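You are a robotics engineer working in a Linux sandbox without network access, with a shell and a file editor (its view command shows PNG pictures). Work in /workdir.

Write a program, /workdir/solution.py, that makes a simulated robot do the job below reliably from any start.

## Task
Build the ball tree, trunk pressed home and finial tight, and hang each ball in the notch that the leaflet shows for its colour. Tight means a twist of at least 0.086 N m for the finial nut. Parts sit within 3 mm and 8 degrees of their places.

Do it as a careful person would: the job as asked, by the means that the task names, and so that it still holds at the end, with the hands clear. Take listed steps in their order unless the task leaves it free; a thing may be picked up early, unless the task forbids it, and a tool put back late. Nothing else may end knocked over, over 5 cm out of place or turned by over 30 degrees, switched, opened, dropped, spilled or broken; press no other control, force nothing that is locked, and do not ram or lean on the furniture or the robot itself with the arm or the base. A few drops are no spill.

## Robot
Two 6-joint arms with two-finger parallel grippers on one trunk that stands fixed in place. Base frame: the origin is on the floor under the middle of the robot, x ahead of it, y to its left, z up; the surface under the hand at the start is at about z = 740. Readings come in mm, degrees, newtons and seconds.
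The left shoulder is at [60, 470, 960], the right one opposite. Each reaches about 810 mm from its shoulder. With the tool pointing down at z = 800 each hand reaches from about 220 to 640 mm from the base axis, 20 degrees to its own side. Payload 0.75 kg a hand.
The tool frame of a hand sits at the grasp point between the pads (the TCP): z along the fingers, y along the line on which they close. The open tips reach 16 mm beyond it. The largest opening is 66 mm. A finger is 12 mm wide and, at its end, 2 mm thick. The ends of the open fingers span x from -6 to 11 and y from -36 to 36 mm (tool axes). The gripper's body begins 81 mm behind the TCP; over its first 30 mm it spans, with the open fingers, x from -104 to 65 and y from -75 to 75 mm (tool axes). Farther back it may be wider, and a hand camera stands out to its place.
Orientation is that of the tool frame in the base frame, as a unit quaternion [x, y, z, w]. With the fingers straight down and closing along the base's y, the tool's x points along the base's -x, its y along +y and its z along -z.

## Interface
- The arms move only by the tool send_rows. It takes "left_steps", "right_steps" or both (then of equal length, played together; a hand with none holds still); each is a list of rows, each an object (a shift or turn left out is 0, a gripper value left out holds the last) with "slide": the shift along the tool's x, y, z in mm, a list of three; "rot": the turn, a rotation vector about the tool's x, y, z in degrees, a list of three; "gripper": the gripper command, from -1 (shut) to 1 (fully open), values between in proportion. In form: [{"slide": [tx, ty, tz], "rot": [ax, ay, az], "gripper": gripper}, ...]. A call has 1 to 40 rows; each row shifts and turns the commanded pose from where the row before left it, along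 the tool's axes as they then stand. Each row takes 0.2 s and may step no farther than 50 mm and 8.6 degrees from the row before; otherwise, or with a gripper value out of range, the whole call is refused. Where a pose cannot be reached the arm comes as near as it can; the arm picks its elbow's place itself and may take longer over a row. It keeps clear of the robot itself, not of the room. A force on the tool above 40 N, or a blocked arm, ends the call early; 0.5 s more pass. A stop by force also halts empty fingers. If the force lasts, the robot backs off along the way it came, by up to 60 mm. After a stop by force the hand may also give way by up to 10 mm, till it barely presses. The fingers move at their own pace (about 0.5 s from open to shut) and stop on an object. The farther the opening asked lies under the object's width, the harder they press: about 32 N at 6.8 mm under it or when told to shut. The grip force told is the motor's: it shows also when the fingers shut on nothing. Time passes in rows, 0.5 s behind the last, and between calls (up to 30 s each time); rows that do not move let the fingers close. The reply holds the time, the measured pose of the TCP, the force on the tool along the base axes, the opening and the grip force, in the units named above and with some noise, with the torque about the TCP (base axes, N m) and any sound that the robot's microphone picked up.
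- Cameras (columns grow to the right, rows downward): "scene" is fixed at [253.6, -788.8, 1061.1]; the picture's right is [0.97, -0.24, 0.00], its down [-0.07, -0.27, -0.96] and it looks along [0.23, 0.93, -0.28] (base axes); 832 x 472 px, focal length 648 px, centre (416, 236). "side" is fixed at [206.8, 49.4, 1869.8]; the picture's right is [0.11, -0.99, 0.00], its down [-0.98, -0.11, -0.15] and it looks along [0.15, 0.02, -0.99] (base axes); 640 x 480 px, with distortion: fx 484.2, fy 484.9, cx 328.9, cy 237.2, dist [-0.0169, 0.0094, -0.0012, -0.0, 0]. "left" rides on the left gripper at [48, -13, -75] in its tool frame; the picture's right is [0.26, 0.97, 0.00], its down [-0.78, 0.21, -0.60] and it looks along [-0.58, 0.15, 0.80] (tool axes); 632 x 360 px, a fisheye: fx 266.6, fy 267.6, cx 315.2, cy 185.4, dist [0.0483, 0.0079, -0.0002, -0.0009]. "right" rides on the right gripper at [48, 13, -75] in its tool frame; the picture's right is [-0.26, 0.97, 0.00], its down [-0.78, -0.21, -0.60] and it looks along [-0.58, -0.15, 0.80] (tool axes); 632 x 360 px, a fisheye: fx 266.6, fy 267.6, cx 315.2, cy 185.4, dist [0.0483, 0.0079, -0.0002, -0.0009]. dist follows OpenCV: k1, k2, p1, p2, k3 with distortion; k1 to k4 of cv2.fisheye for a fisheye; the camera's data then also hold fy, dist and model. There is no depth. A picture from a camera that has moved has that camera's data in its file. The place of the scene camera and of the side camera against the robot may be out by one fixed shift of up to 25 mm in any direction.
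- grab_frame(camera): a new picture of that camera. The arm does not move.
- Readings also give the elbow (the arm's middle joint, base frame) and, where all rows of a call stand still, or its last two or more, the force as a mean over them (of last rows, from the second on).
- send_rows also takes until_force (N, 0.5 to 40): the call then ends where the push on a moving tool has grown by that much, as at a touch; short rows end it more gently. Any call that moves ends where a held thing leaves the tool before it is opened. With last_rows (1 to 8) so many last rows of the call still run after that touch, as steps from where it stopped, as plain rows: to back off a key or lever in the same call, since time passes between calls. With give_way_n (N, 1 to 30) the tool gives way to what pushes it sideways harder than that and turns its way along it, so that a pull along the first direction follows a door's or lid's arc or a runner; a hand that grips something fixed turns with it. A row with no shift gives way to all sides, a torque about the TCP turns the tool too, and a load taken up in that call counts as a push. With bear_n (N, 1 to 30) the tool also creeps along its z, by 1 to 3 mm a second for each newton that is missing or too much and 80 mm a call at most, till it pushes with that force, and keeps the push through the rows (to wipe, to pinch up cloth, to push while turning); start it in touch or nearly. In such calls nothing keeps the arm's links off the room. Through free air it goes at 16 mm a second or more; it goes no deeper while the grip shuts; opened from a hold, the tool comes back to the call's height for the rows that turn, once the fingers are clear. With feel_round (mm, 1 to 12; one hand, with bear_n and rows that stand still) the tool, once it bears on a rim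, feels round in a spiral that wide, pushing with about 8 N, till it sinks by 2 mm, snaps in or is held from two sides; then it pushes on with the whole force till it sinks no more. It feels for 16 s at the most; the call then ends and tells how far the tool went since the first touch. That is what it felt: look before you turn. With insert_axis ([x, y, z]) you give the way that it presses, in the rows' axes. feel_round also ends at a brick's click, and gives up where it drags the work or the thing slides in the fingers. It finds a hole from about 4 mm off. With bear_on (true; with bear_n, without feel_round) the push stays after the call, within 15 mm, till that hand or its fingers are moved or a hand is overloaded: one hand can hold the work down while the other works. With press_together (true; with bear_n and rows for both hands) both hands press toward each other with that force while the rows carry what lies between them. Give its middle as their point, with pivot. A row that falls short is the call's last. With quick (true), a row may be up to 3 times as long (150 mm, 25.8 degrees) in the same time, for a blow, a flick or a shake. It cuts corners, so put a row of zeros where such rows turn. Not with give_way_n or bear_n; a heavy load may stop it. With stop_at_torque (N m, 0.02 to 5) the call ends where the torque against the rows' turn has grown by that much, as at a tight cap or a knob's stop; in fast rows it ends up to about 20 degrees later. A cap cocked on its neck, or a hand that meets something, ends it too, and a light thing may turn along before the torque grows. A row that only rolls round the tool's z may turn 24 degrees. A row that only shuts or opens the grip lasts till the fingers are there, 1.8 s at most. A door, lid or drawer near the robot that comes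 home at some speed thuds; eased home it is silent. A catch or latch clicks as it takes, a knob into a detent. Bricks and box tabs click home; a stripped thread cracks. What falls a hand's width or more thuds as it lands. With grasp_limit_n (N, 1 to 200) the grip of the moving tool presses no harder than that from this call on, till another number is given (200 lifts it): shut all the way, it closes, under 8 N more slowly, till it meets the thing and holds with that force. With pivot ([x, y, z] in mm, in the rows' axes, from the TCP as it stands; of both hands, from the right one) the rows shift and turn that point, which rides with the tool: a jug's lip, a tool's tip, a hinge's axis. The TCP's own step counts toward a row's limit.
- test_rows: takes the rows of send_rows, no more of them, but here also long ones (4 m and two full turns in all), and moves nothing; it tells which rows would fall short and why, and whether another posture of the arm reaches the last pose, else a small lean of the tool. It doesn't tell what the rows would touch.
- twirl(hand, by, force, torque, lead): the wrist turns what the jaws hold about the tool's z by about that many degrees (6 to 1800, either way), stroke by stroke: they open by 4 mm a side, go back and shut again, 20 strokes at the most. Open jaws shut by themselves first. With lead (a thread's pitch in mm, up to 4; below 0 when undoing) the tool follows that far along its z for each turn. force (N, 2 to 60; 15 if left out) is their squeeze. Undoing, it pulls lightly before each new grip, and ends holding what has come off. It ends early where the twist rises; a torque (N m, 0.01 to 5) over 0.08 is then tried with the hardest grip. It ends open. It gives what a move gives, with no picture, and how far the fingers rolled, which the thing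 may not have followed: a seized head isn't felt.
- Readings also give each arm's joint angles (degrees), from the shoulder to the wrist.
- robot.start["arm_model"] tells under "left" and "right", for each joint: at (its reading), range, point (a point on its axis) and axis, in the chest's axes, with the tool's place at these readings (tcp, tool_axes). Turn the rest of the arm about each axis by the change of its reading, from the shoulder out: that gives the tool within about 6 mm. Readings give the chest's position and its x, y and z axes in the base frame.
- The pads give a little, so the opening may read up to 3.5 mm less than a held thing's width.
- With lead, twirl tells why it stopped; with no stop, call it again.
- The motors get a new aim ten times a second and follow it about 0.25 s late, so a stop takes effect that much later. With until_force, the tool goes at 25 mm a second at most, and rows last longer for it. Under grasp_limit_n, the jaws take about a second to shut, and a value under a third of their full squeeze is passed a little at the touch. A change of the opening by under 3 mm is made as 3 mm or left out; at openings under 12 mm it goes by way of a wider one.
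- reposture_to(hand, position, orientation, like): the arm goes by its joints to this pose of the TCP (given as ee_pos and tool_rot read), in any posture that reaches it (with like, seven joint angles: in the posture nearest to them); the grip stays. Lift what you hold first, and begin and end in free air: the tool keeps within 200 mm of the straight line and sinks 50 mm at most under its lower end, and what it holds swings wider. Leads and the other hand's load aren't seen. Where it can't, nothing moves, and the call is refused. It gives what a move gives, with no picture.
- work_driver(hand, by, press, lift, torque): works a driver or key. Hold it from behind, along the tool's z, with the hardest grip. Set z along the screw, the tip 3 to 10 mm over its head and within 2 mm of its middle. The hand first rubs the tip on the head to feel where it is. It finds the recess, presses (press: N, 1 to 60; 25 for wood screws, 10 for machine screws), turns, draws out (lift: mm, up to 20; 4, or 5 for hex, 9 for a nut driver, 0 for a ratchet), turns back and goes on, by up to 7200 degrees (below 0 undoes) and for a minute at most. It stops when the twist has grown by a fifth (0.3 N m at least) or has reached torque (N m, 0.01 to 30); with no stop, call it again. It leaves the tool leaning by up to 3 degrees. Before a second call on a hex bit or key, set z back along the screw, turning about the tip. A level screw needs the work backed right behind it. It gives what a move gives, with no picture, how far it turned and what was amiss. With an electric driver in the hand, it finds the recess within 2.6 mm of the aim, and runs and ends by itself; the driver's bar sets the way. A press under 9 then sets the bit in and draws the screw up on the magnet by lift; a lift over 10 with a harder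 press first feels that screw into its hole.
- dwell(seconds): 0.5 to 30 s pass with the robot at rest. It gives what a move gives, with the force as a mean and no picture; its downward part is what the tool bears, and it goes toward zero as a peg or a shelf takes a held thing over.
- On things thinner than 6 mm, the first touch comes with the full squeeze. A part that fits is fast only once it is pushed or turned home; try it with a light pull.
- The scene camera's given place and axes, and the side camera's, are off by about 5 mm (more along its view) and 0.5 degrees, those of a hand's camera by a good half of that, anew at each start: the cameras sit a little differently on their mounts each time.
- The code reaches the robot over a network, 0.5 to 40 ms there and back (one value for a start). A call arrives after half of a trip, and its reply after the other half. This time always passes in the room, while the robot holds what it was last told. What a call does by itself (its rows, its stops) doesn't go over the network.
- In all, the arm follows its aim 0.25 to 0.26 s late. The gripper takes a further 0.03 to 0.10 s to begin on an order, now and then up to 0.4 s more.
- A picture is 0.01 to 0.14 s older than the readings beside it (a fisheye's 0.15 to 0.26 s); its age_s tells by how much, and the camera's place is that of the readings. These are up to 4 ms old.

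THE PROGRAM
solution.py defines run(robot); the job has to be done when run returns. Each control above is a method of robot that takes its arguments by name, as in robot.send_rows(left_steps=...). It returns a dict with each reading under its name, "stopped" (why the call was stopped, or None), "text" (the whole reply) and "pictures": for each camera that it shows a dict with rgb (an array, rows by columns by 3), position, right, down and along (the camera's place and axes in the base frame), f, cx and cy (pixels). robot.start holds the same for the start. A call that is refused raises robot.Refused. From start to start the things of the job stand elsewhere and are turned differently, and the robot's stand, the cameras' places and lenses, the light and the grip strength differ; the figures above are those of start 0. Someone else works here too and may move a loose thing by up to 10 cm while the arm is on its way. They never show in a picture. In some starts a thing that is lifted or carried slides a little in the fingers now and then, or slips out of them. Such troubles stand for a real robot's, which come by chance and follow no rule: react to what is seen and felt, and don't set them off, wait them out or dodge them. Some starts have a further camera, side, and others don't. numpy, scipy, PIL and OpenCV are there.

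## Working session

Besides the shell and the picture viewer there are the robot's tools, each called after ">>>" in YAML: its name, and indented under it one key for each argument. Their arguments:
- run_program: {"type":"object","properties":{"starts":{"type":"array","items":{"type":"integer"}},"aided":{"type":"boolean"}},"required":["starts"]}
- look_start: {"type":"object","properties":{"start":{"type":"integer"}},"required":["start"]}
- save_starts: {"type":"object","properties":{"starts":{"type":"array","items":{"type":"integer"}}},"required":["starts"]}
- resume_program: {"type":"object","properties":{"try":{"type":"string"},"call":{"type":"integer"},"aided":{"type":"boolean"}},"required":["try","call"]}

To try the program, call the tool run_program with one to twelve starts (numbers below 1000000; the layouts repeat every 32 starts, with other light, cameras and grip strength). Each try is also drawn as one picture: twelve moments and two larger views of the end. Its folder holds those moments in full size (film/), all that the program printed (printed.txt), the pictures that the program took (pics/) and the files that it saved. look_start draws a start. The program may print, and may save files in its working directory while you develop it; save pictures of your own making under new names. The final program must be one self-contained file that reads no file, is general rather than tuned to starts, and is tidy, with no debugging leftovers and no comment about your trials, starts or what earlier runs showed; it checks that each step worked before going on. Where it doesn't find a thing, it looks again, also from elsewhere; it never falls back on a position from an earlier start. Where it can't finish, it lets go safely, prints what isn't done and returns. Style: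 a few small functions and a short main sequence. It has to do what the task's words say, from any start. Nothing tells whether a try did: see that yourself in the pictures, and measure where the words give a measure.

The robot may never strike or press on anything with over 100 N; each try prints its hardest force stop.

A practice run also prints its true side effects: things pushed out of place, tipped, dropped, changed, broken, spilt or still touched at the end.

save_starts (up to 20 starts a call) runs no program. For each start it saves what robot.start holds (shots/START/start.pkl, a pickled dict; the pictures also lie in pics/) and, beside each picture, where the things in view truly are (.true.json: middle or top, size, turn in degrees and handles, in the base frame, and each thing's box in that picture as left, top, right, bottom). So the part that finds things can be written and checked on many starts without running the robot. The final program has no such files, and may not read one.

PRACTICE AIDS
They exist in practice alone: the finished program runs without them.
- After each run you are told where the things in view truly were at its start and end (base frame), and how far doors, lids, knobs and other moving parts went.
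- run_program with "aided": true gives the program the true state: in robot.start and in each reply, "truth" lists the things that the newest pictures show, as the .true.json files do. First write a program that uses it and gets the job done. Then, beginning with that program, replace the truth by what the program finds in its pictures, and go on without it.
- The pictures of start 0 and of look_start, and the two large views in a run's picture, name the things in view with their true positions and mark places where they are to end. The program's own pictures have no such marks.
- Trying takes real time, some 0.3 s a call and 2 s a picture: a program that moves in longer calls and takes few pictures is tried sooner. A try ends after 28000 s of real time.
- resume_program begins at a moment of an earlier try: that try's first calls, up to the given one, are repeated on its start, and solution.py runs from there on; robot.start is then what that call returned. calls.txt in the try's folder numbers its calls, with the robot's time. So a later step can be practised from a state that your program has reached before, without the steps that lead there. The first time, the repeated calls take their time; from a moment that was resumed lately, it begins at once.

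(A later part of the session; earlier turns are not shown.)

```bash
cd /workdir; rm -rf runs/037*/pics; cat src/10_geometry.py src/35_things.py src/40_hand.py
```

```text
"""Builds the ball tree and hangs its balls.

Lengths are in mm and angles in degrees. A pose is a 4 x 4 matrix; most functions also take arrays of poses.
"""
import collections
import contextlib
import copy
import itertools
from functools import cached_property

import cv2
import numpy as np
from scipy.optimize import least_squares
from scipy.spatial import cKDTree
from scipy.spatial.transform import Rotation

X, Y, Z = np.eye(3)
FLAT = X + Y
TABLE = 740.0
inverse = np.linalg.inv


class Trouble(Exception):
    """A step did not work."""


# ---------------------------------------------------------------- geometry

def norm(v):
    return np.sqrt(np.square(v).sum(-1))


def unit(v):
    return np.asarray(v, float) / (norm(v)[..., None] + 1e-12)


def heading(v):
    return np.degrees(np.arctan2(v[..., 1], v[..., 0]))


def angle(a, b):
    return np.degrees(np.arccos(np.clip((unit(a) * unit(b)).sum(-1), -1, 1)))


def at(pose):
    return pose[..., :3, 3]


def axis(pose, k):
    return pose[..., :3, k]


def shift(v):
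    pose = np.tile(np.eye(4), np.shape(v)[:-1] + (1, 1))
    pose[..., :3, 3] = v
    return pose


def turn(vector):
    pose = shift(np.zeros(np.shape(vector)))
    matrices = Rotation.from_rotvec(np.reshape(vector, (-1, 3)), degrees=True).as_matrix()
    pose[..., :3, :3] = matrices.reshape(np.shape(vector) + (3,))
    return pose


def about(line, degrees):
    return turn(np.multiply.outer(degrees, line))


def turn_vector(pose):
    return Rotation.from_matrix(pose[..., :3, :3]).as_rotvec(degrees=True)


def put_at(pose, place):
    return shift(place - at(pose)) @ pose


def frame(z, x):
    """The rotation with this z axis and an x axis near the given one."""
    y = unit(np.cross(z, x))
    pose = shift(0 * y)
    pose[..., :3, :3] = np.stack(np.broadcast_arrays(np.cross(y, unit(z)), y, unit(z)), -1)
    return pose


def placed(pose, points):
    origin = at(pose) if np.ndim(points) == 1 else at(pose)[..., None, :]
    return points @ pose[..., :3, :3].swapaxes(-1, -2) + origin


def product(*sets):
    """Every chain of one pose from each set."""
    poses = np.eye(4)[None]
    for more in sets:
        poses = (poses[:, None] @ np.reshape(more, (-1, 4, 4))).reshape(-1, 4, 4)
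    return poses


def between(a, b, step=25, swing=6):
    """Poses along the straight way from a (left out) to b."""
    spin = turn_vector(inverse(a) @ b)
    n = int(max(norm(at(b) - at(a)) / step, norm(spin) / swing)) + 1
    t = np.arange(1, n + 1) / n
    return shift(np.outer(t, at(b) - at(a))) @ a @ about(spin, t)


def downward(yaw, lean=0, roll=0):
    """Fingers down, leaning toward the heading yaw; without roll the camera is on the lower side."""
    return product(about(Z, yaw), about(Y, 180 - np.array(lean)), about(Z, roll)).squeeze()


def spokes(n):
    return axis(about(Z, np.arange(n) * 360 / n), 0)


# ---------------------------------------------------------------- the arms

SHOULDER = {"left": np.array([60, 470, 960.0]), "right": np.array([60, -470, 960.0])}
JOINT_LOW = np.array([-120, -90, 27, -160, 4, -170])
JOINT_HIGH = np.array([120, 70, 170, 160, 123, 170])
ELBOW, FOREARM, WRIST = np.array([59.55, 0, 300]), 300.0, 200.0


def elbow_pose(q):
    return about(Z, q[..., 0]) @ about(Y, q[..., 1]) @ shift(ELBOW) @ about(Y, q[..., 2])


def forward(q):
    """The pose of the tool, seen from the shoulder."""
    wrist = elbow_pose(q) @ shift(Z * FOREARM)
    return wrist @ about(Z, q[..., 3]) @ about(Y, q[..., 4]) @ about(Z, q[..., 5]) @ shift(Z * WRIST)


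def backward(pose):
    """The joint angles for a pose seen from the shoulder. Beyond its reach the arm is stretched."""
    w, upper = at(pose) - axis(pose, 2) * WRIST, norm(ELBOW)
    bend = np.arccos(np.clip((norm(w) ** 2 - upper ** 2 - FOREARM ** 2) / (2 * upper * FOREARM), -1, 1))
    rise = np.arctan2(norm(w * FLAT), w[..., 2]) - np.arctan2(FOREARM * np.sin(bend), upper + FOREARM * np.cos(bend))
    bend, rise, crank = np.degrees(bend), np.degrees(rise), heading(ELBOW[::-2])
    wrist = about(Y, -rise - bend) @ about(Z, -heading(w)) @ pose
    return np.stack([heading(w), rise - crank, bend + crank, heading(axis(wrist, 2)), angle(axis(wrist, 2), Z),
                     heading(wrist[..., 2, :2] * [-1, 1])], -1)


def energy(q):
    """A measure of how high the arm's weight is."""
    tool = forward(q)
    return (2.15 * at(elbow_pose(q)) + 1.9 * placed(tool, -Z * WRIST) + .35 * at(tool))[..., 2] / 300


def softness(q):
    """By how many degrees each joint sags from its aim, and by how many friction may hold it back."""
    pull = (energy(q) - energy(q + np.eye(6))) / np.radians(1)
    return pull * [0, .27, .17, 3, 2.7, 0], abs(pull) * [0, .085, .1, 0, 0, 0] + [.28, .33, .24, .08, .08, .35]


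def comes_to_rest(q, command):
    """Where joints at q come to rest under a commanded pose."""
    aim = backward(command)
    sag, friction = softness(aim)
    return np.clip(q, aim + sag - friction, aim + sag + friction)


# ---------------------------------------------------------------- the things

def brick(low, high, step=6):
    ticks = [np.linspace(a, b, int((b - a) / step) + 2) for a, b in zip(low, high)]
    return np.stack(np.meshgrid(*ticks), -1).reshape(-1, 3)


def turned(profile, step=5):
    """Points on a turned shape whose profile lists (radius, height)."""
    rz = np.concatenate([np.linspace(a, b, int(norm(np.subtract(b, a)) / step) + 2)
                         for a, b in zip(profile, profile[1:])])
    return np.unique(np.concatenate([spokes(int(r * 6.3 / step) + 1) * r + Z * z for r, z in rz]), axis=0)


def globe(radius):
    return turned(spokes(24)[:13, 1::-1] * radius)


class Kind:
    """What things of one sort have in common.

    The body holds points on the surface. Loose on the table, the middle is at the given level, and the thing is in
    one of its postures, turned by one of its yaws. A fit that reaches the mark is believed.
    """

    def __init__(self, name, shape, body, level, postures=np.eye(4), yaws=(0,), middle=0 * Z, colour="wood", mark=.55):
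        self.name, self.shape, self.body, self.level, self.middle = name, shape, body, level, middle
        self.postures, self.yaws, self.colour, self.mark = product(postures), yaws, colour, mark

    def posed(self, place, turns):
        return shift(place) @ turns @ shift(-self.middle)


THIRDS = about(Z, [0, 30, 60])
BEAD_POSTURES = np.r_[THIRDS, product(about(Z, range(0, 180, 20)), about(Y, 90), about(Z, range(0, 90, 18)))]
RING_POINTS = np.roll(spokes(24), 1, axis=1) * (RING + RING_BORE) / 2
BALL_BODY = np.r_[globe(BALL) - Z * RING_UP, RING_POINTS + 2 * X, RING_POINTS - 2 * X, np.outer([22, 66, 69], -Z)]
BALL_TILTS = about(Y, [10, 20, 32, 45, 58, 70, 82, 90, 98, 104, 110])
BALL_POSTURES = np.r_[about(Z, range(0, 180, 10)), product(about(Z, range(0, 360, 8)), BALL_TILTS, about(Z, range(0, 180, 15)))]
TRUNK_BODY = np.r_[brick([-7, -7, -TENON], [7, 7, 0]), turned([(12, 0), (12, COLLAR), (6, COLLAR)]),
                   brick([-5, -5, COLLAR], [5, 5, SHANK_TOP]), turned([(3, SHANK_TOP), (3, STUD_TOP)])]

BASE = Kind("base", base_outline, turned([(0, 0), (70, 0), (70, -BASE_HIGH)]), BASE_HIGH, THIRDS)
BOARD = Kind("board", board_outline, brick([-135, -66, -BOARD_HIGH], [135, 66, 0], 8), BOARD_HIGH, yaws=range(0, 180, 3))
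BLOCK = Kind("block", block_outline, brick([-45, -45, -BLOCK_HIGH], [45, 45, 0], 8), BLOCK_HIGH, yaws=range(0, 90, 4))
TRUNK = Kind("trunk", trunk_outline, TRUNK_BODY, 12, about(Y, 90), range(0, 360, 3), 50 * Z, mark=.45)
ARM = Kind("arm", arm_outline, np.r_[brick([-140, -3, -7], [140, 3, 5], 7), brick([-13, -13, -7], [13, 13, 7])], 7,
           yaws=range(0, 180, 2), mark=.45)
BEAD = Kind("bead", bead_outline, globe(20.3).clip([-21, -21, -16], [21, 21, 16]), 16, BEAD_POSTURES, colour="green")
NUT = Kind("finial", nut_outline, turned([(0, 0)] + NUT_PROFILE) - 14 * Z, 14,
           np.r_[[np.eye(4)], product(about(Z, range(0, 360, 30)), about(Y, 98))])
BALLS = {colour: Kind(colour + " ball", ball_outline, BALL_BODY, 28, BALL_POSTURES, middle=-Z * RING_UP, colour=colour,
                      mark=.42) for colour in ("red", "blue", "cream", "yellow")}
BALL_KINDS, SUPPORTS = list(BALLS.values()), [BASE, BOARD, BLOCK]


class Thing:
    """A thing with its pose. It moves with its holder, which is another thing or a hand."""

    def __init__(self, kind, pose):
        self.kind, self.holder, self.local, self.parts = kind, None, pose, []
        self.seat, self.rest = None, pose

    @property
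    def pose(self):
        return self.local if self.holder is None else self.holder.pose @ self.local

    @pose.setter
    def pose(self, pose):
        self.local = pose if self.holder is None else inverse(self.holder.pose) @ pose

    def give_to(self, holder):
        pose = self.pose
        if self.holder:
            self.holder.parts.remove(self)
        if holder:
            holder.parts.append(self)
        self.holder, self.pose = holder, pose

    @property
    def family(self):
        return [self] + [member for part in self.parts for member in part.family]

    @property
    def root(self):
        return self.holder.root if isinstance(self.holder, Thing) else self

    @property
    def mark(self):
        return self.kind.mark - .15 * bool(self.root.parts)

    def outline(self, eye):
        """The outline of the thing with its parts, but without the balls, which swing."""
        parts = [moved(part.outline(placed(inverse(part.local), eye)), part.local)
                 for part in self.parts if part.kind not in BALL_KINDS]
        rows = np.concatenate([self.own_outline(eye)] + parts)
        for part in self.parts:
            if part.kind is BEAD:
                rows = rows[~behind_sphere(rows[:, :3], at(part.local), 19, eye)]
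        return rows

    def own_outline(self, eye):
        """The outline without any hole that the trunk fills."""
        rows = self.kind.shape(eye)
        return rows[rows[:, 9] != HOLE] if self.root.parts else rows

    def level(self):
        """Sets a support flat on the table."""
        self.pose = shift(at(self.pose) * FLAT + Z * (TABLE + self.kind.level)) @ about(Z, heading(axis(self.pose, 0)))

    @property
    def points(self):
        return placed(self.pose, self.kind.body)

    @property
    def bulk(self):
        """A few hundred points on the thing and on all that it holds, in its own frame."""
        points = placed(inverse(self.pose), np.concatenate([member.points for member in self.family]))
        return points[::len(points) // 300 + 1]

    @property
    def middle(self):
        return placed(self.pose, self.kind.middle)

    @property
    def tilt(self):
        return angle(axis(self.pose, 2), Z)


class Room:
    """Tells how far points are from the floor, the robot's trunk and two sets of obstacles."""

    PLATFORM = np.array([185, 900])
    DOUBT = 5

    def __init__(self, rough=(), exact=(), floor=TABLE):
        self.floor = floor
        self.sets = [(cKDTree(np.concatenate(points)), doubt)
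                     for points, doubt in ((rough, self.DOUBT), (exact, 0)) if len(points)]

    def distance(self, points, limit=70):
        found = [points[..., 2] - self.floor, norm((points[..., ::2] - self.PLATFORM).clip(0)) - self.DOUBT]
        found += [tree.query(points, distance_upper_bound=limit)[0] - doubt for tree, doubt in self.sets]
        return np.min(found, 0)


# ---------------------------------------------------------------- moving a hand

LENS_AXES = np.array([[-.2551, .9669, -.0004], [-.7754, -.2048, -.5973], [-.5776, -.1521, .802]]).T
OPEN = 66.0
# Spheres (x, y, z, radius) that stand for a finger, counted from its inner face, and for the gripper's body.
FINGER = np.array([(x, r + z * (z < 0) / -9, z, r) for z, r, xs in (
    (15, 1.5, (0, 7.5)), (9, 2.5, (-1, 7.5)), (1, 4, (-2, 3, 8)), (-9, 6.5, (-3, 8)), (-21, 9, (-6, 9)),
    (-34, 11, (-10, 2, 15)), (-47, 11, (-14, 2, 20)), (-60, 12, (-8, 12))) for x in xs])
BODY = np.array([(x, y, -83, 17) for x in (-11, 11) for y in range(-63, 64, 18)]
                + [(32, 11, -78, 15), (50, 11, -76, 21), (-12, -8, -112, 32), (-12, 8, -112, 32), (-55, 0, -118, 27)]
                + [(x, y, -112, 25) for x in (-85, -108) for y in (-11, 11)] + [(0, 0, -155, 44), (0, 0, -200, 44)])
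FOREARM_SPHERES = np.array([(0, 0, z, 45) for z in range(0, 300, 45)])
HEIGHTS = [0, 860, 900, 950, 1000, 1050, 1100, 1160, 1230]
Way = collections.namedtuple("Way", "worst total path height asides")


class Hand:
    """An arm with its gripper and camera. Poses are true ones: the errors of the readings are taken out."""

    def __init__(self, robot, side):
        self.robot, self.side = robot, side
        self.mirror = np.array([1, -1 if side == "left" else 1, 1])
        self.lens = shift(self.mirror * [48.65, 12.47, -74.24]) @ frame(
            self.mirror * LENS_AXES[:, 2], self.mirror * LENS_AXES[:, 0] * self.mirror[1])
        self.errors = np.zeros(15)
        self.parts, self.grips, self.marks = [], None, []
        self.parked, self.snapped, self.table_tones = False, False, None
        self.read(robot.start)
        self.goal, self.origin, self.shunned, self.twists = self.pose, self.pose, [], itertools.cycle((0, 20, -20))
        self.sent, self.bias = forward(self.q - softness(self.q)[0]), np.eye(4)

    @property
    def command(self):
        """The commanded pose: the sum of all rows sent, corrected by what the readings have shown."""
        return self.bias @ self.sent

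    @property
    def shoulder(self):
        return SHOULDER[self.side] + self.errors[6:9]

    @property
    def pose(self):
        return self.true_pose(self.q)

    @property
    def load(self):
        return self.parts[0] if self.parts else None

    def true_pose(self, q):
        return shift(self.shoulder) @ forward(q + self.errors[:6])

    def true_lens(self):
        return put_at(turn(self.errors[12:]) @ self.lens, at(self.lens) + self.errors[9:12])

    def joints(self, poses):
        return backward(shift(-self.shoulder) @ poses) - self.errors[:6]

    def slack(self, poses):
        """By how many degrees the joints stay within their limits."""
        q = self.joints(poses)
        return np.minimum(q - JOINT_LOW, JOINT_HIGH - q).min(-1)

    def bearing(self, point):
        return heading(point - self.shoulder)

    def range(self, point):
        return norm((point - self.shoulder) * FLAT)

    def dislike(self, poses):
        """A cost for poses like those at which the present step has met trouble."""
        return sum(60 * np.exp(-np.square((poses - bad) / [.75, .75, .75, 90]).sum((-2, -1))) for bad in self.shunned)

    def clearance(self, poses, opening, room, spare=0, limit=25):
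        """The least gap between the room and the arm. All but the fingers count as thicker by spare."""
        finger = FINGER + [0, opening / 2, 0, 0]
        elbow = shift(self.shoulder) @ elbow_pose(self.joints(poses) + self.errors[:6])
        parts = ((poses, np.r_[finger, finger * [1, -1, 1, 1]], 0), (poses, BODY * np.r_[self.mirror, 1], spare),
                 (elbow, FOREARM_SPHERES, spare))
        return np.min([(room.distance(placed(pose, spheres[:, :3]), spheres[:, 3].max() + more + limit + room.DOUBT)
                        - spheres[:, 3] - more).min(-1) for pose, spheres, more in parts], 0).clip(None, limit)

    def gaps(self, poses, opening, room):
        """The least gap between the room and the arm with its load."""
        gaps = self.clearance(poses, opening, room)
        if self.load:
            gaps = np.minimum(gaps, room.distance(placed(poses @ self.load.local, self.load.bulk), 30).min(-1))
        return gaps

    def read(self, reply):
        self.reading = shift(reply[self.side + "_ee_pos"] - SHOULDER[self.side])
        self.reading[:3, :3] = Rotation.from_quat(reply[self.side + "_tool_rot"]).as_matrix()
        self.q = backward(self.reading)
        self.width = reply[self.side + "_grip_width"]
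        self.force = np.array(reply[self.side + "_contact_force"])
        self.twist = reply[self.side + "_torque"] @ axis(self.reading, 2)
        self.snapped |= "snap" in (reply.get("heard") or "")

    def play(self, rows, **options):
        try:
            reply = self.robot.send_rows(**{self.side + "_steps": rows}, **options)
        except self.robot.Refused as refusal:
            raise Trouble("a move was refused: %s" % refusal)
        self.read(reply)
        if reply["stopped"]:
            self.sent, self.bias = self.reading, np.eye(4)
            raise Trouble("the %s hand was stopped" % self.side)
        if "out of reach" in reply["text"]:
            self.sent, self.bias = forward(self.q - softness(self.q)[0]), np.eye(4)
            raise Trouble("the %s hand fell short" % self.side)
        for row in rows:
            self.sent = self.sent @ shift(row["slide"]) @ turn(row["rot"])

    def send(self, commands, opening=None, learn=True, **options):
        """Sends commanded poses as rows. The bias takes up half of what the arm then misses them by."""
        poses, expected = [self.command], self.q
        for command in commands:
            poses += list(between(poses[-1], command, 48, 8.3))
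            expected = comes_to_rest(expected, command)
        steps = inverse(poses[:-1]) @ poses[1:]
        rows = [{"slide": at(step).tolist(), "rot": turn_vector(step).tolist()} for step in steps]
        if opening is not None:
            rows[0]["gripper"] = float(np.clip(2 * opening / OPEN - 1, -1, 1))
        for i in range(0, len(rows), 40):
            self.play(rows[i:i + 40], **options)
        if learn:
            aim = backward(self.command)
            self.bias = forward(aim + .5 * np.clip(self.q - expected, -1.5, 1.5)) @ inverse(forward(aim)) @ self.bias

    def track(self, path, opening=None):
        """Follows joint readings, each commanded ahead by the friction that will hold it back."""
        q, way, commands = self.q, np.zeros(6), []
        for i, goal in enumerate(path):
            ahead = path[min(i + 2, len(path) - 1)] - q
            way = np.where(abs(ahead) > .12, np.sign(ahead), way)
            sag, friction = softness(goal)
            commands.append(forward(goal - sag + way * friction))
            q = goal
        self.send(commands + commands[-1:], opening)

    def line(self, *poses, step=20):
        """Moves straight through the poses."""
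        path = np.concatenate([between(a, b, step) for a, b in zip((self.pose,) + poses, poses)])
        if self.slack(path).min() < -3:
            raise Trouble("the %s hand cannot reach there" % self.side)
        self.track(self.joints(path))

    def nudge(self, goal, point=0 * Z):
        """Moves a point of the tool toward a goal near by, by a shift alone, which is finer than a turn."""
        command = self.command
        for _ in range(30):
            miss = goal - placed(self.true_pose(comes_to_rest(self.q, command)), point)
            if norm(miss) > .05:
                command = shift(.6 * miss) @ command
        self.send(between(self.command, command, 4))

    def trim(self, goal, point=0 * Z):
        for _ in range(4):
            if norm(placed(self.pose, point) - goal) > 1:
                self.nudge(goal, point)

    def ease(self, bias):
        """Stops pressing on what the tool has touched since it had this bias."""
        self.bias = bias
        self.nudge(at(self.pose))

    def creep(self, start, goal, pace, point=0 * Z):
        """Steps a point of the tool along a line, to its end or until it is stuck. Returns the length that is left."""
        back, bias = unit(start - goal), self.bias
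        left = [(placed(self.pose, point) - goal) @ back]
        while left[-1] > .7:
            if len(left) > 4 and left[-5] - left[-1] < 1.5 or len(left) > 1 and self.force @ back > 24:
                self.ease(bias)
                break
            self.nudge(goal + back * max(left[-1] - pace, 0), point)
            left.append((placed(self.pose, point) - goal) @ back)
        return left[-1]

    def raised(self, q, height):
        """Joint readings like these that have the TCP at least about this high."""
        pose = self.true_pose(q)
        wrist = placed(pose, -Z * WRIST) - self.shoulder + Z * max(height - at(pose)[2], 0)
        reach = min(norm(wrist * FLAT), np.sqrt(max(590 ** 2 - wrist[2] ** 2, 1)))
        arm = self.joints(shift(self.shoulder + unit(wrist * FLAT) * reach + Z * (wrist[2] + WRIST)))[:3]
        pitch = q[4] + (q[1:3] - arm[1:]).sum() * np.cos(np.radians(q[3]))
        return np.clip(np.r_[arm, q[3], pitch, q[5]], JOINT_LOW, JOINT_HIGH)

    def judge(self, end, height, asides, opening, room):
        """A path that swerves by the asides next to its ends, and by how much it comes too close to the room."""
        up, down = ([q, aside] + [self.raised(aside, level) for level in (height - 200, height - 100, height)]
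                    for q, aside in zip((self.q, end), np.clip([self.q, end] + asides, JOINT_LOW, JOINT_HIGH)))
        stops = np.array(up + down[::-1])
        path = np.concatenate([np.linspace(a, b, int(max(abs(b - a) / [4, 3, 4, 7, 7, 7])) + 2)
                               for a, b in zip(stops, stops[1:]) if abs(b - a).max() > .5] + [stops[-1:]])
        poses = self.true_pose(np.insert(path, range(1, len(path)), (path[1:] + path[:-1]) / 2, 0))
        gaps = self.gaps(poses, opening, room)
        wanted = np.minimum(*[gaps[i] - 2 + .1 * norm(at(poses) - at(poses[i])) for i in (0, -1)]).clip(None, 22)
        return Way((wanted - gaps).max(), (wanted - gaps).clip(0).sum(), path, height, asides)

    def travel(self, goal, room, opening=None):
        """Goes to a pose by the lowest way that is free. If none is, its ends and its height are varied at random."""
        end, wide, random = self.joints(goal), max(opening or 0, self.width), np.random.default_rng(0)
        self.goal, self.parked, ways = goal, False, []
        for height in HEIGHTS:
            ways.append(self.judge(end, height, np.zeros((2, 6)), wide, room))
            if ways[-1].worst < 0:
                break
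        for k in range(240):
            best = min(ways, key=lambda way: way.worst + .1 * way.total)
            if best.worst < k / 30:
                break
            asides = np.where([[k % 3 == 0], [k % 3 == 1]], random.normal(0, [5, 5, 7, 9, 9, 9], (2, 6)), best.asides)
            ways.append(self.judge(end, random.choice(HEIGHTS) if k % 3 == 2 else best.height, asides, wide, room))
        if best.worst > 14:
            raise Trouble("the %s hand finds no free way" % self.side)
        self.track(best.path, opening)

    def grip(self, opening, force=200):
        self.send([self.command] * 3, opening, learn=False, grasp_limit_n=force)

    def release(self, opening):
        """Opens the fingers, only a little at first, so that a load settles between them."""
        if self.load:
            self.grip(self.width + 5)
            self.load.give_to(None)
        self.grip(opening)

    def look(self):
        self.read(self.robot.dwell(seconds=.5))
        return View(self.robot.grab_frame(camera=self.side)["pictures"][self.side], self)

    def facing(self, target, turns, distance):
        """The poses with these orientations from which the camera sees the target between the fingers."""
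        sight = unit([-.36, -self.mirror[1] * .12, .92])
        return shift(target) @ turns @ shift(-at(self.lens) - np.multiply.outer(distance, sight))

    def park(self, room):
        bearing = 15 if self.side == "left" else -10
        place = self.shoulder * FLAT + placed(about(Z, bearing), [260, 0, 1090])
        self.travel(put_at(downward(bearing), place), room)
        self.parked = True

    def viewpoint(self, target, room, others=()):
        """A free pose near by that shows the target from the side, and not as the other views do."""
        turns = downward(self.bearing(target) + np.arange(0, 360, 20), (0, 15, 30, 45), (0, 60, -60))
        poses = np.concatenate([self.facing(target, turns, distance) for distance in (175, 215, 270)])
        poses = poses[self.slack(poses) > 3]
        sights = placed(poses, at(self.lens)) - target
        cost = (abs(self.joints(poses) - self.q) @ [.3, .3, .3, .1, .1, .1] + .4 * norm(sights)
                + abs(angle(sights, Z) - 38) + self.dislike(poses))
        for view in others:
            cost += 2 * np.maximum(45 - angle(sights, view.eye - target), 0)
        lines = target + np.multiply.outer(np.arange(60, 160, 10), unit(sights))
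        free = (self.clearance(poses, OPEN, room) > 22) & (room.distance(lines).min(0) > 2)
        if not free.any():
            raise Trouble("the %s hand gets no view of it" % self.side)
        return poses[free][cost[free].argmin()]
```

```bash
cd /workdir; cat src/80_moves.py src/90_job.py
```

```text
# ---------------------------------------------------------------- taking and putting

def take(scene, thing, hand, grips, grip):
    """Closes a hand on a thing. The fingers come in with the opening that leaves them most room."""
    way, room = grip @ shift(np.outer([APPROACH, 20, 0], -Z)), scene.room(aim=thing)
    opening = max(np.linspace(grips.opening, OPEN, 4), key=lambda wide: hand.clearance(thing.pose @ way, wide, room).min())
    scene.go(hand, thing.pose @ way[0], opening, thing)
    if not sight([look(hand)], thing):
        raise Trouble("the %s is not where it was" % thing.kind.name)
    start, _, end = thing.pose @ way
    hand.line(start)
    if hand.creep(at(start), at(end), 9) > 5:
        raise Trouble("the fingers do not get round the %s" % thing.kind.name)
    hand.trim(at(end))
    hand.grip(0, grips.force)
    if abs(hand.width - grips.width + 1) > 4.5:
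        raise Trouble("the fingers missed the %s" % thing.kind.name)
    hand.grips = grips


def hold(hand, thing):
    """Notes that a thing is between the fingers, which have drawn it to their middle."""
    thing.rest, hand.origin, hand.marks = thing.pose, hand.pose, []
    thing.give_to(hand)
    thing.local = shift(-Y * placed(thing.local, hand.grips.point)) @ thing.local


def take_out(hand):
    """Takes the load up, or out of its seat."""
    path = shift(way_out(hand.load)) @ hand.pose
    hand.line(*path, step=10)
    hand.trim(at(path[-1]))
    hand.load.seat = None


def pick(scene, thing, plan):
    take(scene, thing, plan.hand, plan.grips, plan.grip)
    hold(plan.hand, thing)
    take_out(plan.hand)
    look(plan.hand)


def lead_points(plan):
    """The points through which the lead point of a thing comes in."""
    return placed(plan.places.site(plan.site) @ shift(plan.places.entry) @ plan.turn, plan.places.lead)


def entry_pose(plan, thing):
    """The pose of the tool when the held thing is at the start of the entry."""
    return plan.places.site(plan.site) @ shift(plan.places.entry[0]) @ plan.turn @ inverse(thing.local)


PEEKS = np.array([[0, aside, -back] for aside in (12, 25, 38) for back in (0, 25)])


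def peeks(scene, hand, pose, marks):
    """Views from a pose and from both sides of it, there where the marks show best past the fingers and the load."""
    hand.line(pose)
    views = [look(hand)]
    for side in (-1, 1):
        ways = pose @ shift(np.multiply.outer([.3, .6, 1], PEEKS * [1, side, 1]))
        hidden = sample(views[0].hidden, views[0].project(placed(views[0].tool @ inverse(ways[-1]), marks)), 1) > 0
        free = ((hand.slack(ways) > 1) & (hand.gaps(ways, hand.width, scene.room()) > 10)).all(0)
        if free.any():
            hand.line(pose, ways[-1, free][np.argmax((PEEKS @ [0, .005, .006] - hidden.mean(1))[free])])
            views.append(look(hand))
    return views


def aim(scene, thing, plan):
    """Sets the pose of a place's holder right by what is seen close to the mouth."""
    holder, mouth, pose = plan.places.holder, lead_points(plan)[1], entry_pose(plan, thing)

    def near_mouth(eye):
        rows = holder.outline(eye)
        return rows[norm(placed(holder.pose, rows[:, :3]) - mouth) < 45]

    marks = near_mouth(placed(inverse(holder.pose) @ pose, at(plan.hand.lens)))[:, :3]
    views = peeks(scene, plan.hand, pose, placed(holder.pose, marks))
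    if not sight(views, holder):
        scene.stale = True
        raise Trouble("the %s is not where it was" % holder.kind.name)
    spread = [1.5, 1.5, .7, .1, .1, .3 if holder.kind is ARM else 4]
    fit = Fit(views, near_mouth, holder.pose, spread, WIDE[3:], shift(mouth))
    if fit.score > .37:
        holder.root.pose = fit.pose @ inverse(holder.pose) @ holder.root.pose


def goes_in(plan, thing):
    """Takes the held thing along the entry. Tells whether it got through; if not, it has been taken back out."""
    hand, points, lead = plan.hand, lead_points(plan), placed(thing.local, plan.places.lead)
    hand.line(entry_pose(plan, thing))
    hand.trim(points[0], lead)
    bias, thing.seat = hand.bias, (plan.places, plan.site) if plan.places.keeps else None
    for k, pace in zip(range(1, len(points)), plan.places.paces):
        if hand.creep(points[k - 1], points[k], pace, lead) > plan.places.leeway:
            for k in range(k, 0, -1):
                hand.creep(points[k], points[k - 1], 9, lead)
            thing.seat = None
            return False
    hand.ease(bias)
    return True


ASIDES = np.r_[about(Z, [0, 0, 4, -4]), shift(spokes(4)), about(Z, [7, -7]), shift(2 * spokes(8)[1::2])]


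def put(scene, thing, plan):
    """Lets go of the held thing at its place, unless it has shifted so far in the fingers that the plan is void.

    If it is caught on the way in, it is tried a little aside.
    """
    hand = plan.hand
    scene.go(hand, entry_pose(plan, thing))
    for aside in ASIDES:
        if plan.places.holder:
            aim(scene, thing, plan)
        else:
            look(hand)
        slip, attempt = thing.local @ plan.grip, plan._replace(turn=aside @ plan.turn)
        if norm(at(slip)) > 8 or norm(turn_vector(slip)) > 10:
            return
        if goes_in(attempt, thing):
            return let_go(hand, plan.places.site(plan.site) @ attempt.turn)
    raise Trouble("the %s does not go in" % thing.kind.name)


def let_go(hand, pose):
    """Leaves the load at this pose, on its seat if it has one."""
    load = hand.load
    hand.release(hand.grips.opening)
    load.pose = load.rest = pose
    load.give_to(load.seat and load.seat[0].holder)
    back_off(hand)


def back_off(hand):
    poses = hand.pose @ shift(np.outer([APPROACH, 30, 15, 0], -Z))
    hand.line(poses[np.argmax(hand.slack(poses) > -2)], step=10)


def put_back(scene, hand):
    """Lets go of the load where it was taken up."""
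    above = shift(Z * LIFT) @ hand.origin
    scene.go(hand, above)
    hand.creep(at(above), at(hand.origin), 4)
    let_go(hand, hand.load.rest)


def empty_hands(scene):
    for hand in scene.hands:
        if hand.load:
            put_back(scene, hand)
    return True


def recover(scene):
    """Notes what has been dropped, and frees the hands from what they are at."""
    scene.troubled = False
    for hand in scene.hands:
        load = hand.load
        if load and hand.width < hand.grips.width - 7:
            scene.stale = not load.seat
            place = at(load.seat[0].site(load.seat[1])) if load.seat else at(load.pose) * FLAT + at(load.rest) * Z
            let_go(hand, put_at(load.pose, place))
        elif load and load.seat:
            take_out(hand)
        elif not load and not hand.parked:
            hand.release(max(hand.width, 44))
            if hand.clearance(hand.pose, hand.width, scene.room()) < 15:
                back_off(hand)


def persist(scene, step, tries=6):
    """Repeats a step until it tells that it is done, so long as it does not meet trouble too often."""
    for hand in scene.hands:
        hand.shunned = []
    for _ in range(4 * tries):
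        try:
            if scene.troubled:
                recover(scene)
            if scene.stale:
                look_again(scene)
            if step():
                return
        except Trouble as trouble:
            print("Trouble: %s." % trouble)
            scene.troubled, tries = True, tries - 1
            for hand in scene.hands:
                hand.shunned.append(hand.goal)
            if not tries:
                raise
    raise Trouble("no way to go on was found")


def seated(thing):
    return bool(thing.seat) and norm(at(thing.pose) - at(thing.seat[0].site(thing.seat[1]))) < 5


def askew(ball):
    """By how many degrees a ball hangs tilted or turned in its notch."""
    return max(ball.tilt, abs((heading(axis(ball.local, 0)) + 90) % 180 - 90))


def move_once(scene, thing, plan):
    """Makes the next move of a plan: takes the thing up, or puts it down."""
    (put if thing.holder is plan.hand else pick)(scene, thing, plan)


def neighbours(scene, thing, gap):
    """The loose parts that come closer to a thing than the gap, as seen from above; the nearest first."""
    tree = cKDTree(thing.points * FLAT)
    gaps = {other: tree.query(other.points * FLAT)[0].min() for other in scene.loose(*PARTS) if other is not thing}
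    return sorted((other for other in gaps if gaps[other] < gap), key=gaps.get)


def on_its_tail(thing):
    return thing.kind in BALL_KINDS and thing.tilt < 30 and thing.middle[2] < TABLE + TAIL + 5


def move_aside(scene, others):
    """Moves the first of these things that can be moved. Tells whether there was one."""
    for other in others:
        if next_move(scene, other, []):
            examine(scene, other)
            while plan := next_move(scene, other, []):
                move_once(scene, other, plan)
                if other.holder not in scene.hands:
                    return True
            raise Trouble("the %s is in the way" % other.kind.name)
    return False


def bring(scene, thing, *goals):
    """Takes a thing to one of the goals, by way of stopovers if need be, and sees that it is there.

    A ball that hangs askew is hung anew, but not endlessly.
    """
    limits = iter([6.5, 7, 8] if thing.kind in BALL_KINDS else [])

    def step():
        if thing.holder not in scene.hands:
            empty_hands(scene)
            examine(scene, thing)
            if seated(thing) and thing.seat[0] in goals and askew(thing) < next(limits, np.inf):
                return True
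            if not thing.holder and not on_its_tail(thing) and move_aside(scene, filter(on_its_tail, neighbours(scene, thing, 4))):
                return False
        plan = next_move(scene, thing, goals)
        if plan:
            move_once(scene, thing, plan)
        elif thing.holder in scene.hands:
            put_back(scene, thing.holder)
        elif not move_aside(scene, neighbours(scene, thing, 150)):
            raise Trouble("the hands cannot get at the %s" % thing.kind.name)

    persist(scene, step)
    if thing.kind not in BALL_KINDS:
        yaw = heading(axis(thing.local, 0)) if thing.kind is ARM else 90 * round(heading(axis(thing.local, 0)) / 90)
        thing.local = thing.seat[0].sites[0] @ about(Z, yaw)


# ---------------------------------------------------------------- the job

def take_in_place(scene, thing, grips):
    """Closes the left hand on a thing that stays where it is."""
    hand = scene.hands[0]
    costs = grip_costs(hand, thing.pose, grips, scene.room(aim=thing))
    if not np.isfinite(costs).any():
        raise Trouble("the hand cannot get at the %s" % thing.kind.name)
    take(scene, thing, hand, grips, grips.poses[costs.argmin()])
    return hand


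def press_home(scene):
    """Presses the trunk plumb into its socket until it is heard to snap in, and a little more."""
    hand = take_in_place(scene, scene.base, PRESS_GRIPS)
    start, bias, home = at(hand.pose), hand.bias, 0
    for _ in range(40):
        if home < 3 and hand.force[2] < 33:
            hand.nudge(start * FLAT + (at(hand.pose) - 5) * Z)
            home += any(each.snapped for each in scene.hands)
    hand.ease(bias)
    hand.release(PRESS_GRIPS.opening)
    back_off(hand)
    if not home:
        raise Trouble("the trunk does not snap home")
    return True


def move_tree(scene, grips):
    """Moves the tree if there is a much better place for it."""
    base = scene.base

    def step():
        if not base.holder:
            examine(scene, base)
        places = stations(scene, grips)
        if not base.holder:
            now = station_costs(scene, base.middle[None], heading(axis(base.pose, 0))[None])
            if now < places.costs.min() + 25:
                return True
        plan = plan_move(scene, base, places)
        if not plan:
            raise Trouble("there is no place for the tree")
        move_once(scene, base, plan)
        return not base.holder and (examine(scene, base) or True)

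    persist(scene, step)


def screw_stroke(hand, nut, twists):
    """Turns the gripped nut on as far as the wrist goes, and notes the twists. Tells whether it is tight."""
    while hand.q[5] < JOINT_HIGH[5] - 25:
        hand.send([shift(-Z * 16 / 360) @ hand.command @ about(Z, 16)], learn=False)
        twists.append(-hand.twist)
        if len(twists) > 12 and np.mean(twists[-2:]) > np.median(twists[:-2]) + .135:
            return True
    return False


def tighten(scene, nut):
    """Screws the finial down stroke by stroke, with a slight push, until it holds well over the twist asked for."""
    hand, twists = take_in_place(scene, nut, NUT_TOP_GRIPS), []
    for _ in range(14):
        hand.grip(NUT_TOP_GRIPS.opening)
        hand.send([hand.command @ about(Z, (-150 - hand.q[5]) * k / 2) for k in (1, 2)], learn=False)
        hand.trim(placed(nut.pose, Z * 8))
        hand.grip(0)
        if abs(hand.width - NUT_TOP_GRIPS.width + 1) > 4.5:
            raise Trouble("the fingers missed the finial")
        hand.send([shift(-Z * 3) @ hand.command], learn=False)
        tight = screw_stroke(hand, nut, twists)
        nut.local = put_at(nut.local, Z * max(NUT_LOOSE - len(twists) * 16 / 360, NUT_TIGHT))
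        if tight:
            hand.grip(NUT_TOP_GRIPS.opening)
            back_off(hand)
            return True
    raise Trouble("the finial does not get tight")


def fetch_far_balls(scene):
    """Brings in the balls that only the left hand can reach, and only with its arm low where the tree will stand."""
    left, right = scene.hands
    for ball in scene.loose(*BALL_KINDS):
        if left.range(ball.middle) > 640 and right.range(ball.middle) > 700:
            with contextlib.suppress(Trouble):
                persist(scene, lambda: empty_hands(scene) and (move_aside(scene, [ball]) or True), 2)


def build_tree(scene):
    """Builds the tree as the leaflet shows. Returns its lower and its upper arm."""
    base, quarters = scene.base, np.arange(0, 360, 90)
    persist(scene, lambda: examine(scene, base) or True)
    bring(scene, scene.trunk, socket(base))
    persist(scene, lambda: press_home(scene))
    move_tree(scene, BARE_TREE_GRIPS)
    lower = scene.loose(ARM)[0]
    bring(scene, lower, on_trunk(base, LOWER_ARM, HUB_HIGH / 2, about(Z, quarters[::2]), HUB_GRIPS))
    bring(scene, scene.loose(BEAD)[0], on_trunk(base, LOWER_BEAD, BEAD_HIGH / 2, about(Z, quarters), BEAD_GRIPS))
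    upper = scene.loose(ARM)[0]
    bring(scene, upper, on_trunk(base, UPPER_ARM, HUB_HIGH / 2, about(Z, quarters[1::2]), HUB_GRIPS))
    move_tree(scene, HALF_TREE_GRIPS)
    bring(scene, scene.loose(BEAD)[0], on_trunk(base, UPPER_BEAD, BEAD_HIGH / 2, about(Z, quarters), BEAD_GRIPS))
    nut = scene.loose(NUT)[0]
    bring(scene, nut, on_stud(base))
    persist(scene, lambda: tighten(scene, nut))
    move_tree(scene, TREE_GRIPS)
    return lower, upper


def open_notches(scene, halves):
    """The innermost empty notch on each half of an arm, with the kind of ball that belongs there."""
    taken = [thing.seat[0] for thing in scene.things if thing.seat]
    empty = [[(kind, place) for kind, place in half if place not in taken] for half in halves]
    return [half[0] for half in empty if half]


def look_over(scene):
    """Looks over the finished tree, and examines any ball that does not show."""
    views = close_views(scene, placed(scene.base.pose, Z * LOWER_BEAD))
    for ball in scene.base.family:
        if ball.kind in BALL_KINDS and colour_share(views, ball.kind, ball.middle) < .25:
            examine(scene, ball)
    return True


def hang_balls(scene, lower, upper):
    """Hangs the balls as the leaflet shows. One that gives too much trouble is tried again after the others."""
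    halves = [[(BALLS[inner], notch(arm, side, INNER)), (BALLS[outer], notch(arm, side, OUTER))]
              for arm, inner, outer in ((lower, "red", "cream"), (upper, "blue", "yellow")) for side in (0, 180)]
    failures = collections.Counter()
    while free := open_notches(scene, halves):
        ball = min(scene.loose(*dict(free)), key=lambda ball: (failures[ball], BALL_KINDS.index(ball.kind)))
        if failures[ball] > 1:
            raise Trouble("the %s could not be hung" % ball.kind.name)
        try:
            bring(scene, ball, *[place for kind, place in free if kind is ball.kind])
        except Trouble:
            failures[ball] += 1
            persist(scene, lambda: empty_hands(scene))
            move_tree(scene, TREE_GRIPS)
        if not open_notches(scene, halves):
            persist(scene, lambda: look_over(scene))


def stand_down(scene):
    """Lets go of all things and takes the hands out of the way."""
    scene.stale = False
    with contextlib.suppress(Trouble):
        persist(scene, lambda: empty_hands(scene), 2)
    for hand in scene.hands:
        with contextlib.suppress(Trouble):
            if hand.load:
                let_go(hand, hand.load.pose)
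            hand.park(scene.room())


def survey(robot):
    """Finds all things on the table, if need be from other sides."""
    hands = [Hand(robot, side) for side in SHOULDER]
    for _ in range(3):
        try:
            return Scene(hands)
        except Trouble as trouble:
            print("Trouble: %s." % trouble)


def run(robot):
    scene = survey(robot)
    if not scene:
        return print("Nothing is done: not all parts were found.")
    try:
        fetch_far_balls(scene)
        hang_balls(scene, *build_tree(scene))
        print("The tree is built and all balls hang.")
    except Trouble as trouble:
        rest = [thing.kind.name for thing in scene.things if thing.kind not in SUPPORTS and thing.root is not scene.base]
        print("Not done: %s. Not on the tree: %s." % (trouble, ", ".join(rest) or "nothing"))
    stand_down(scene)
```

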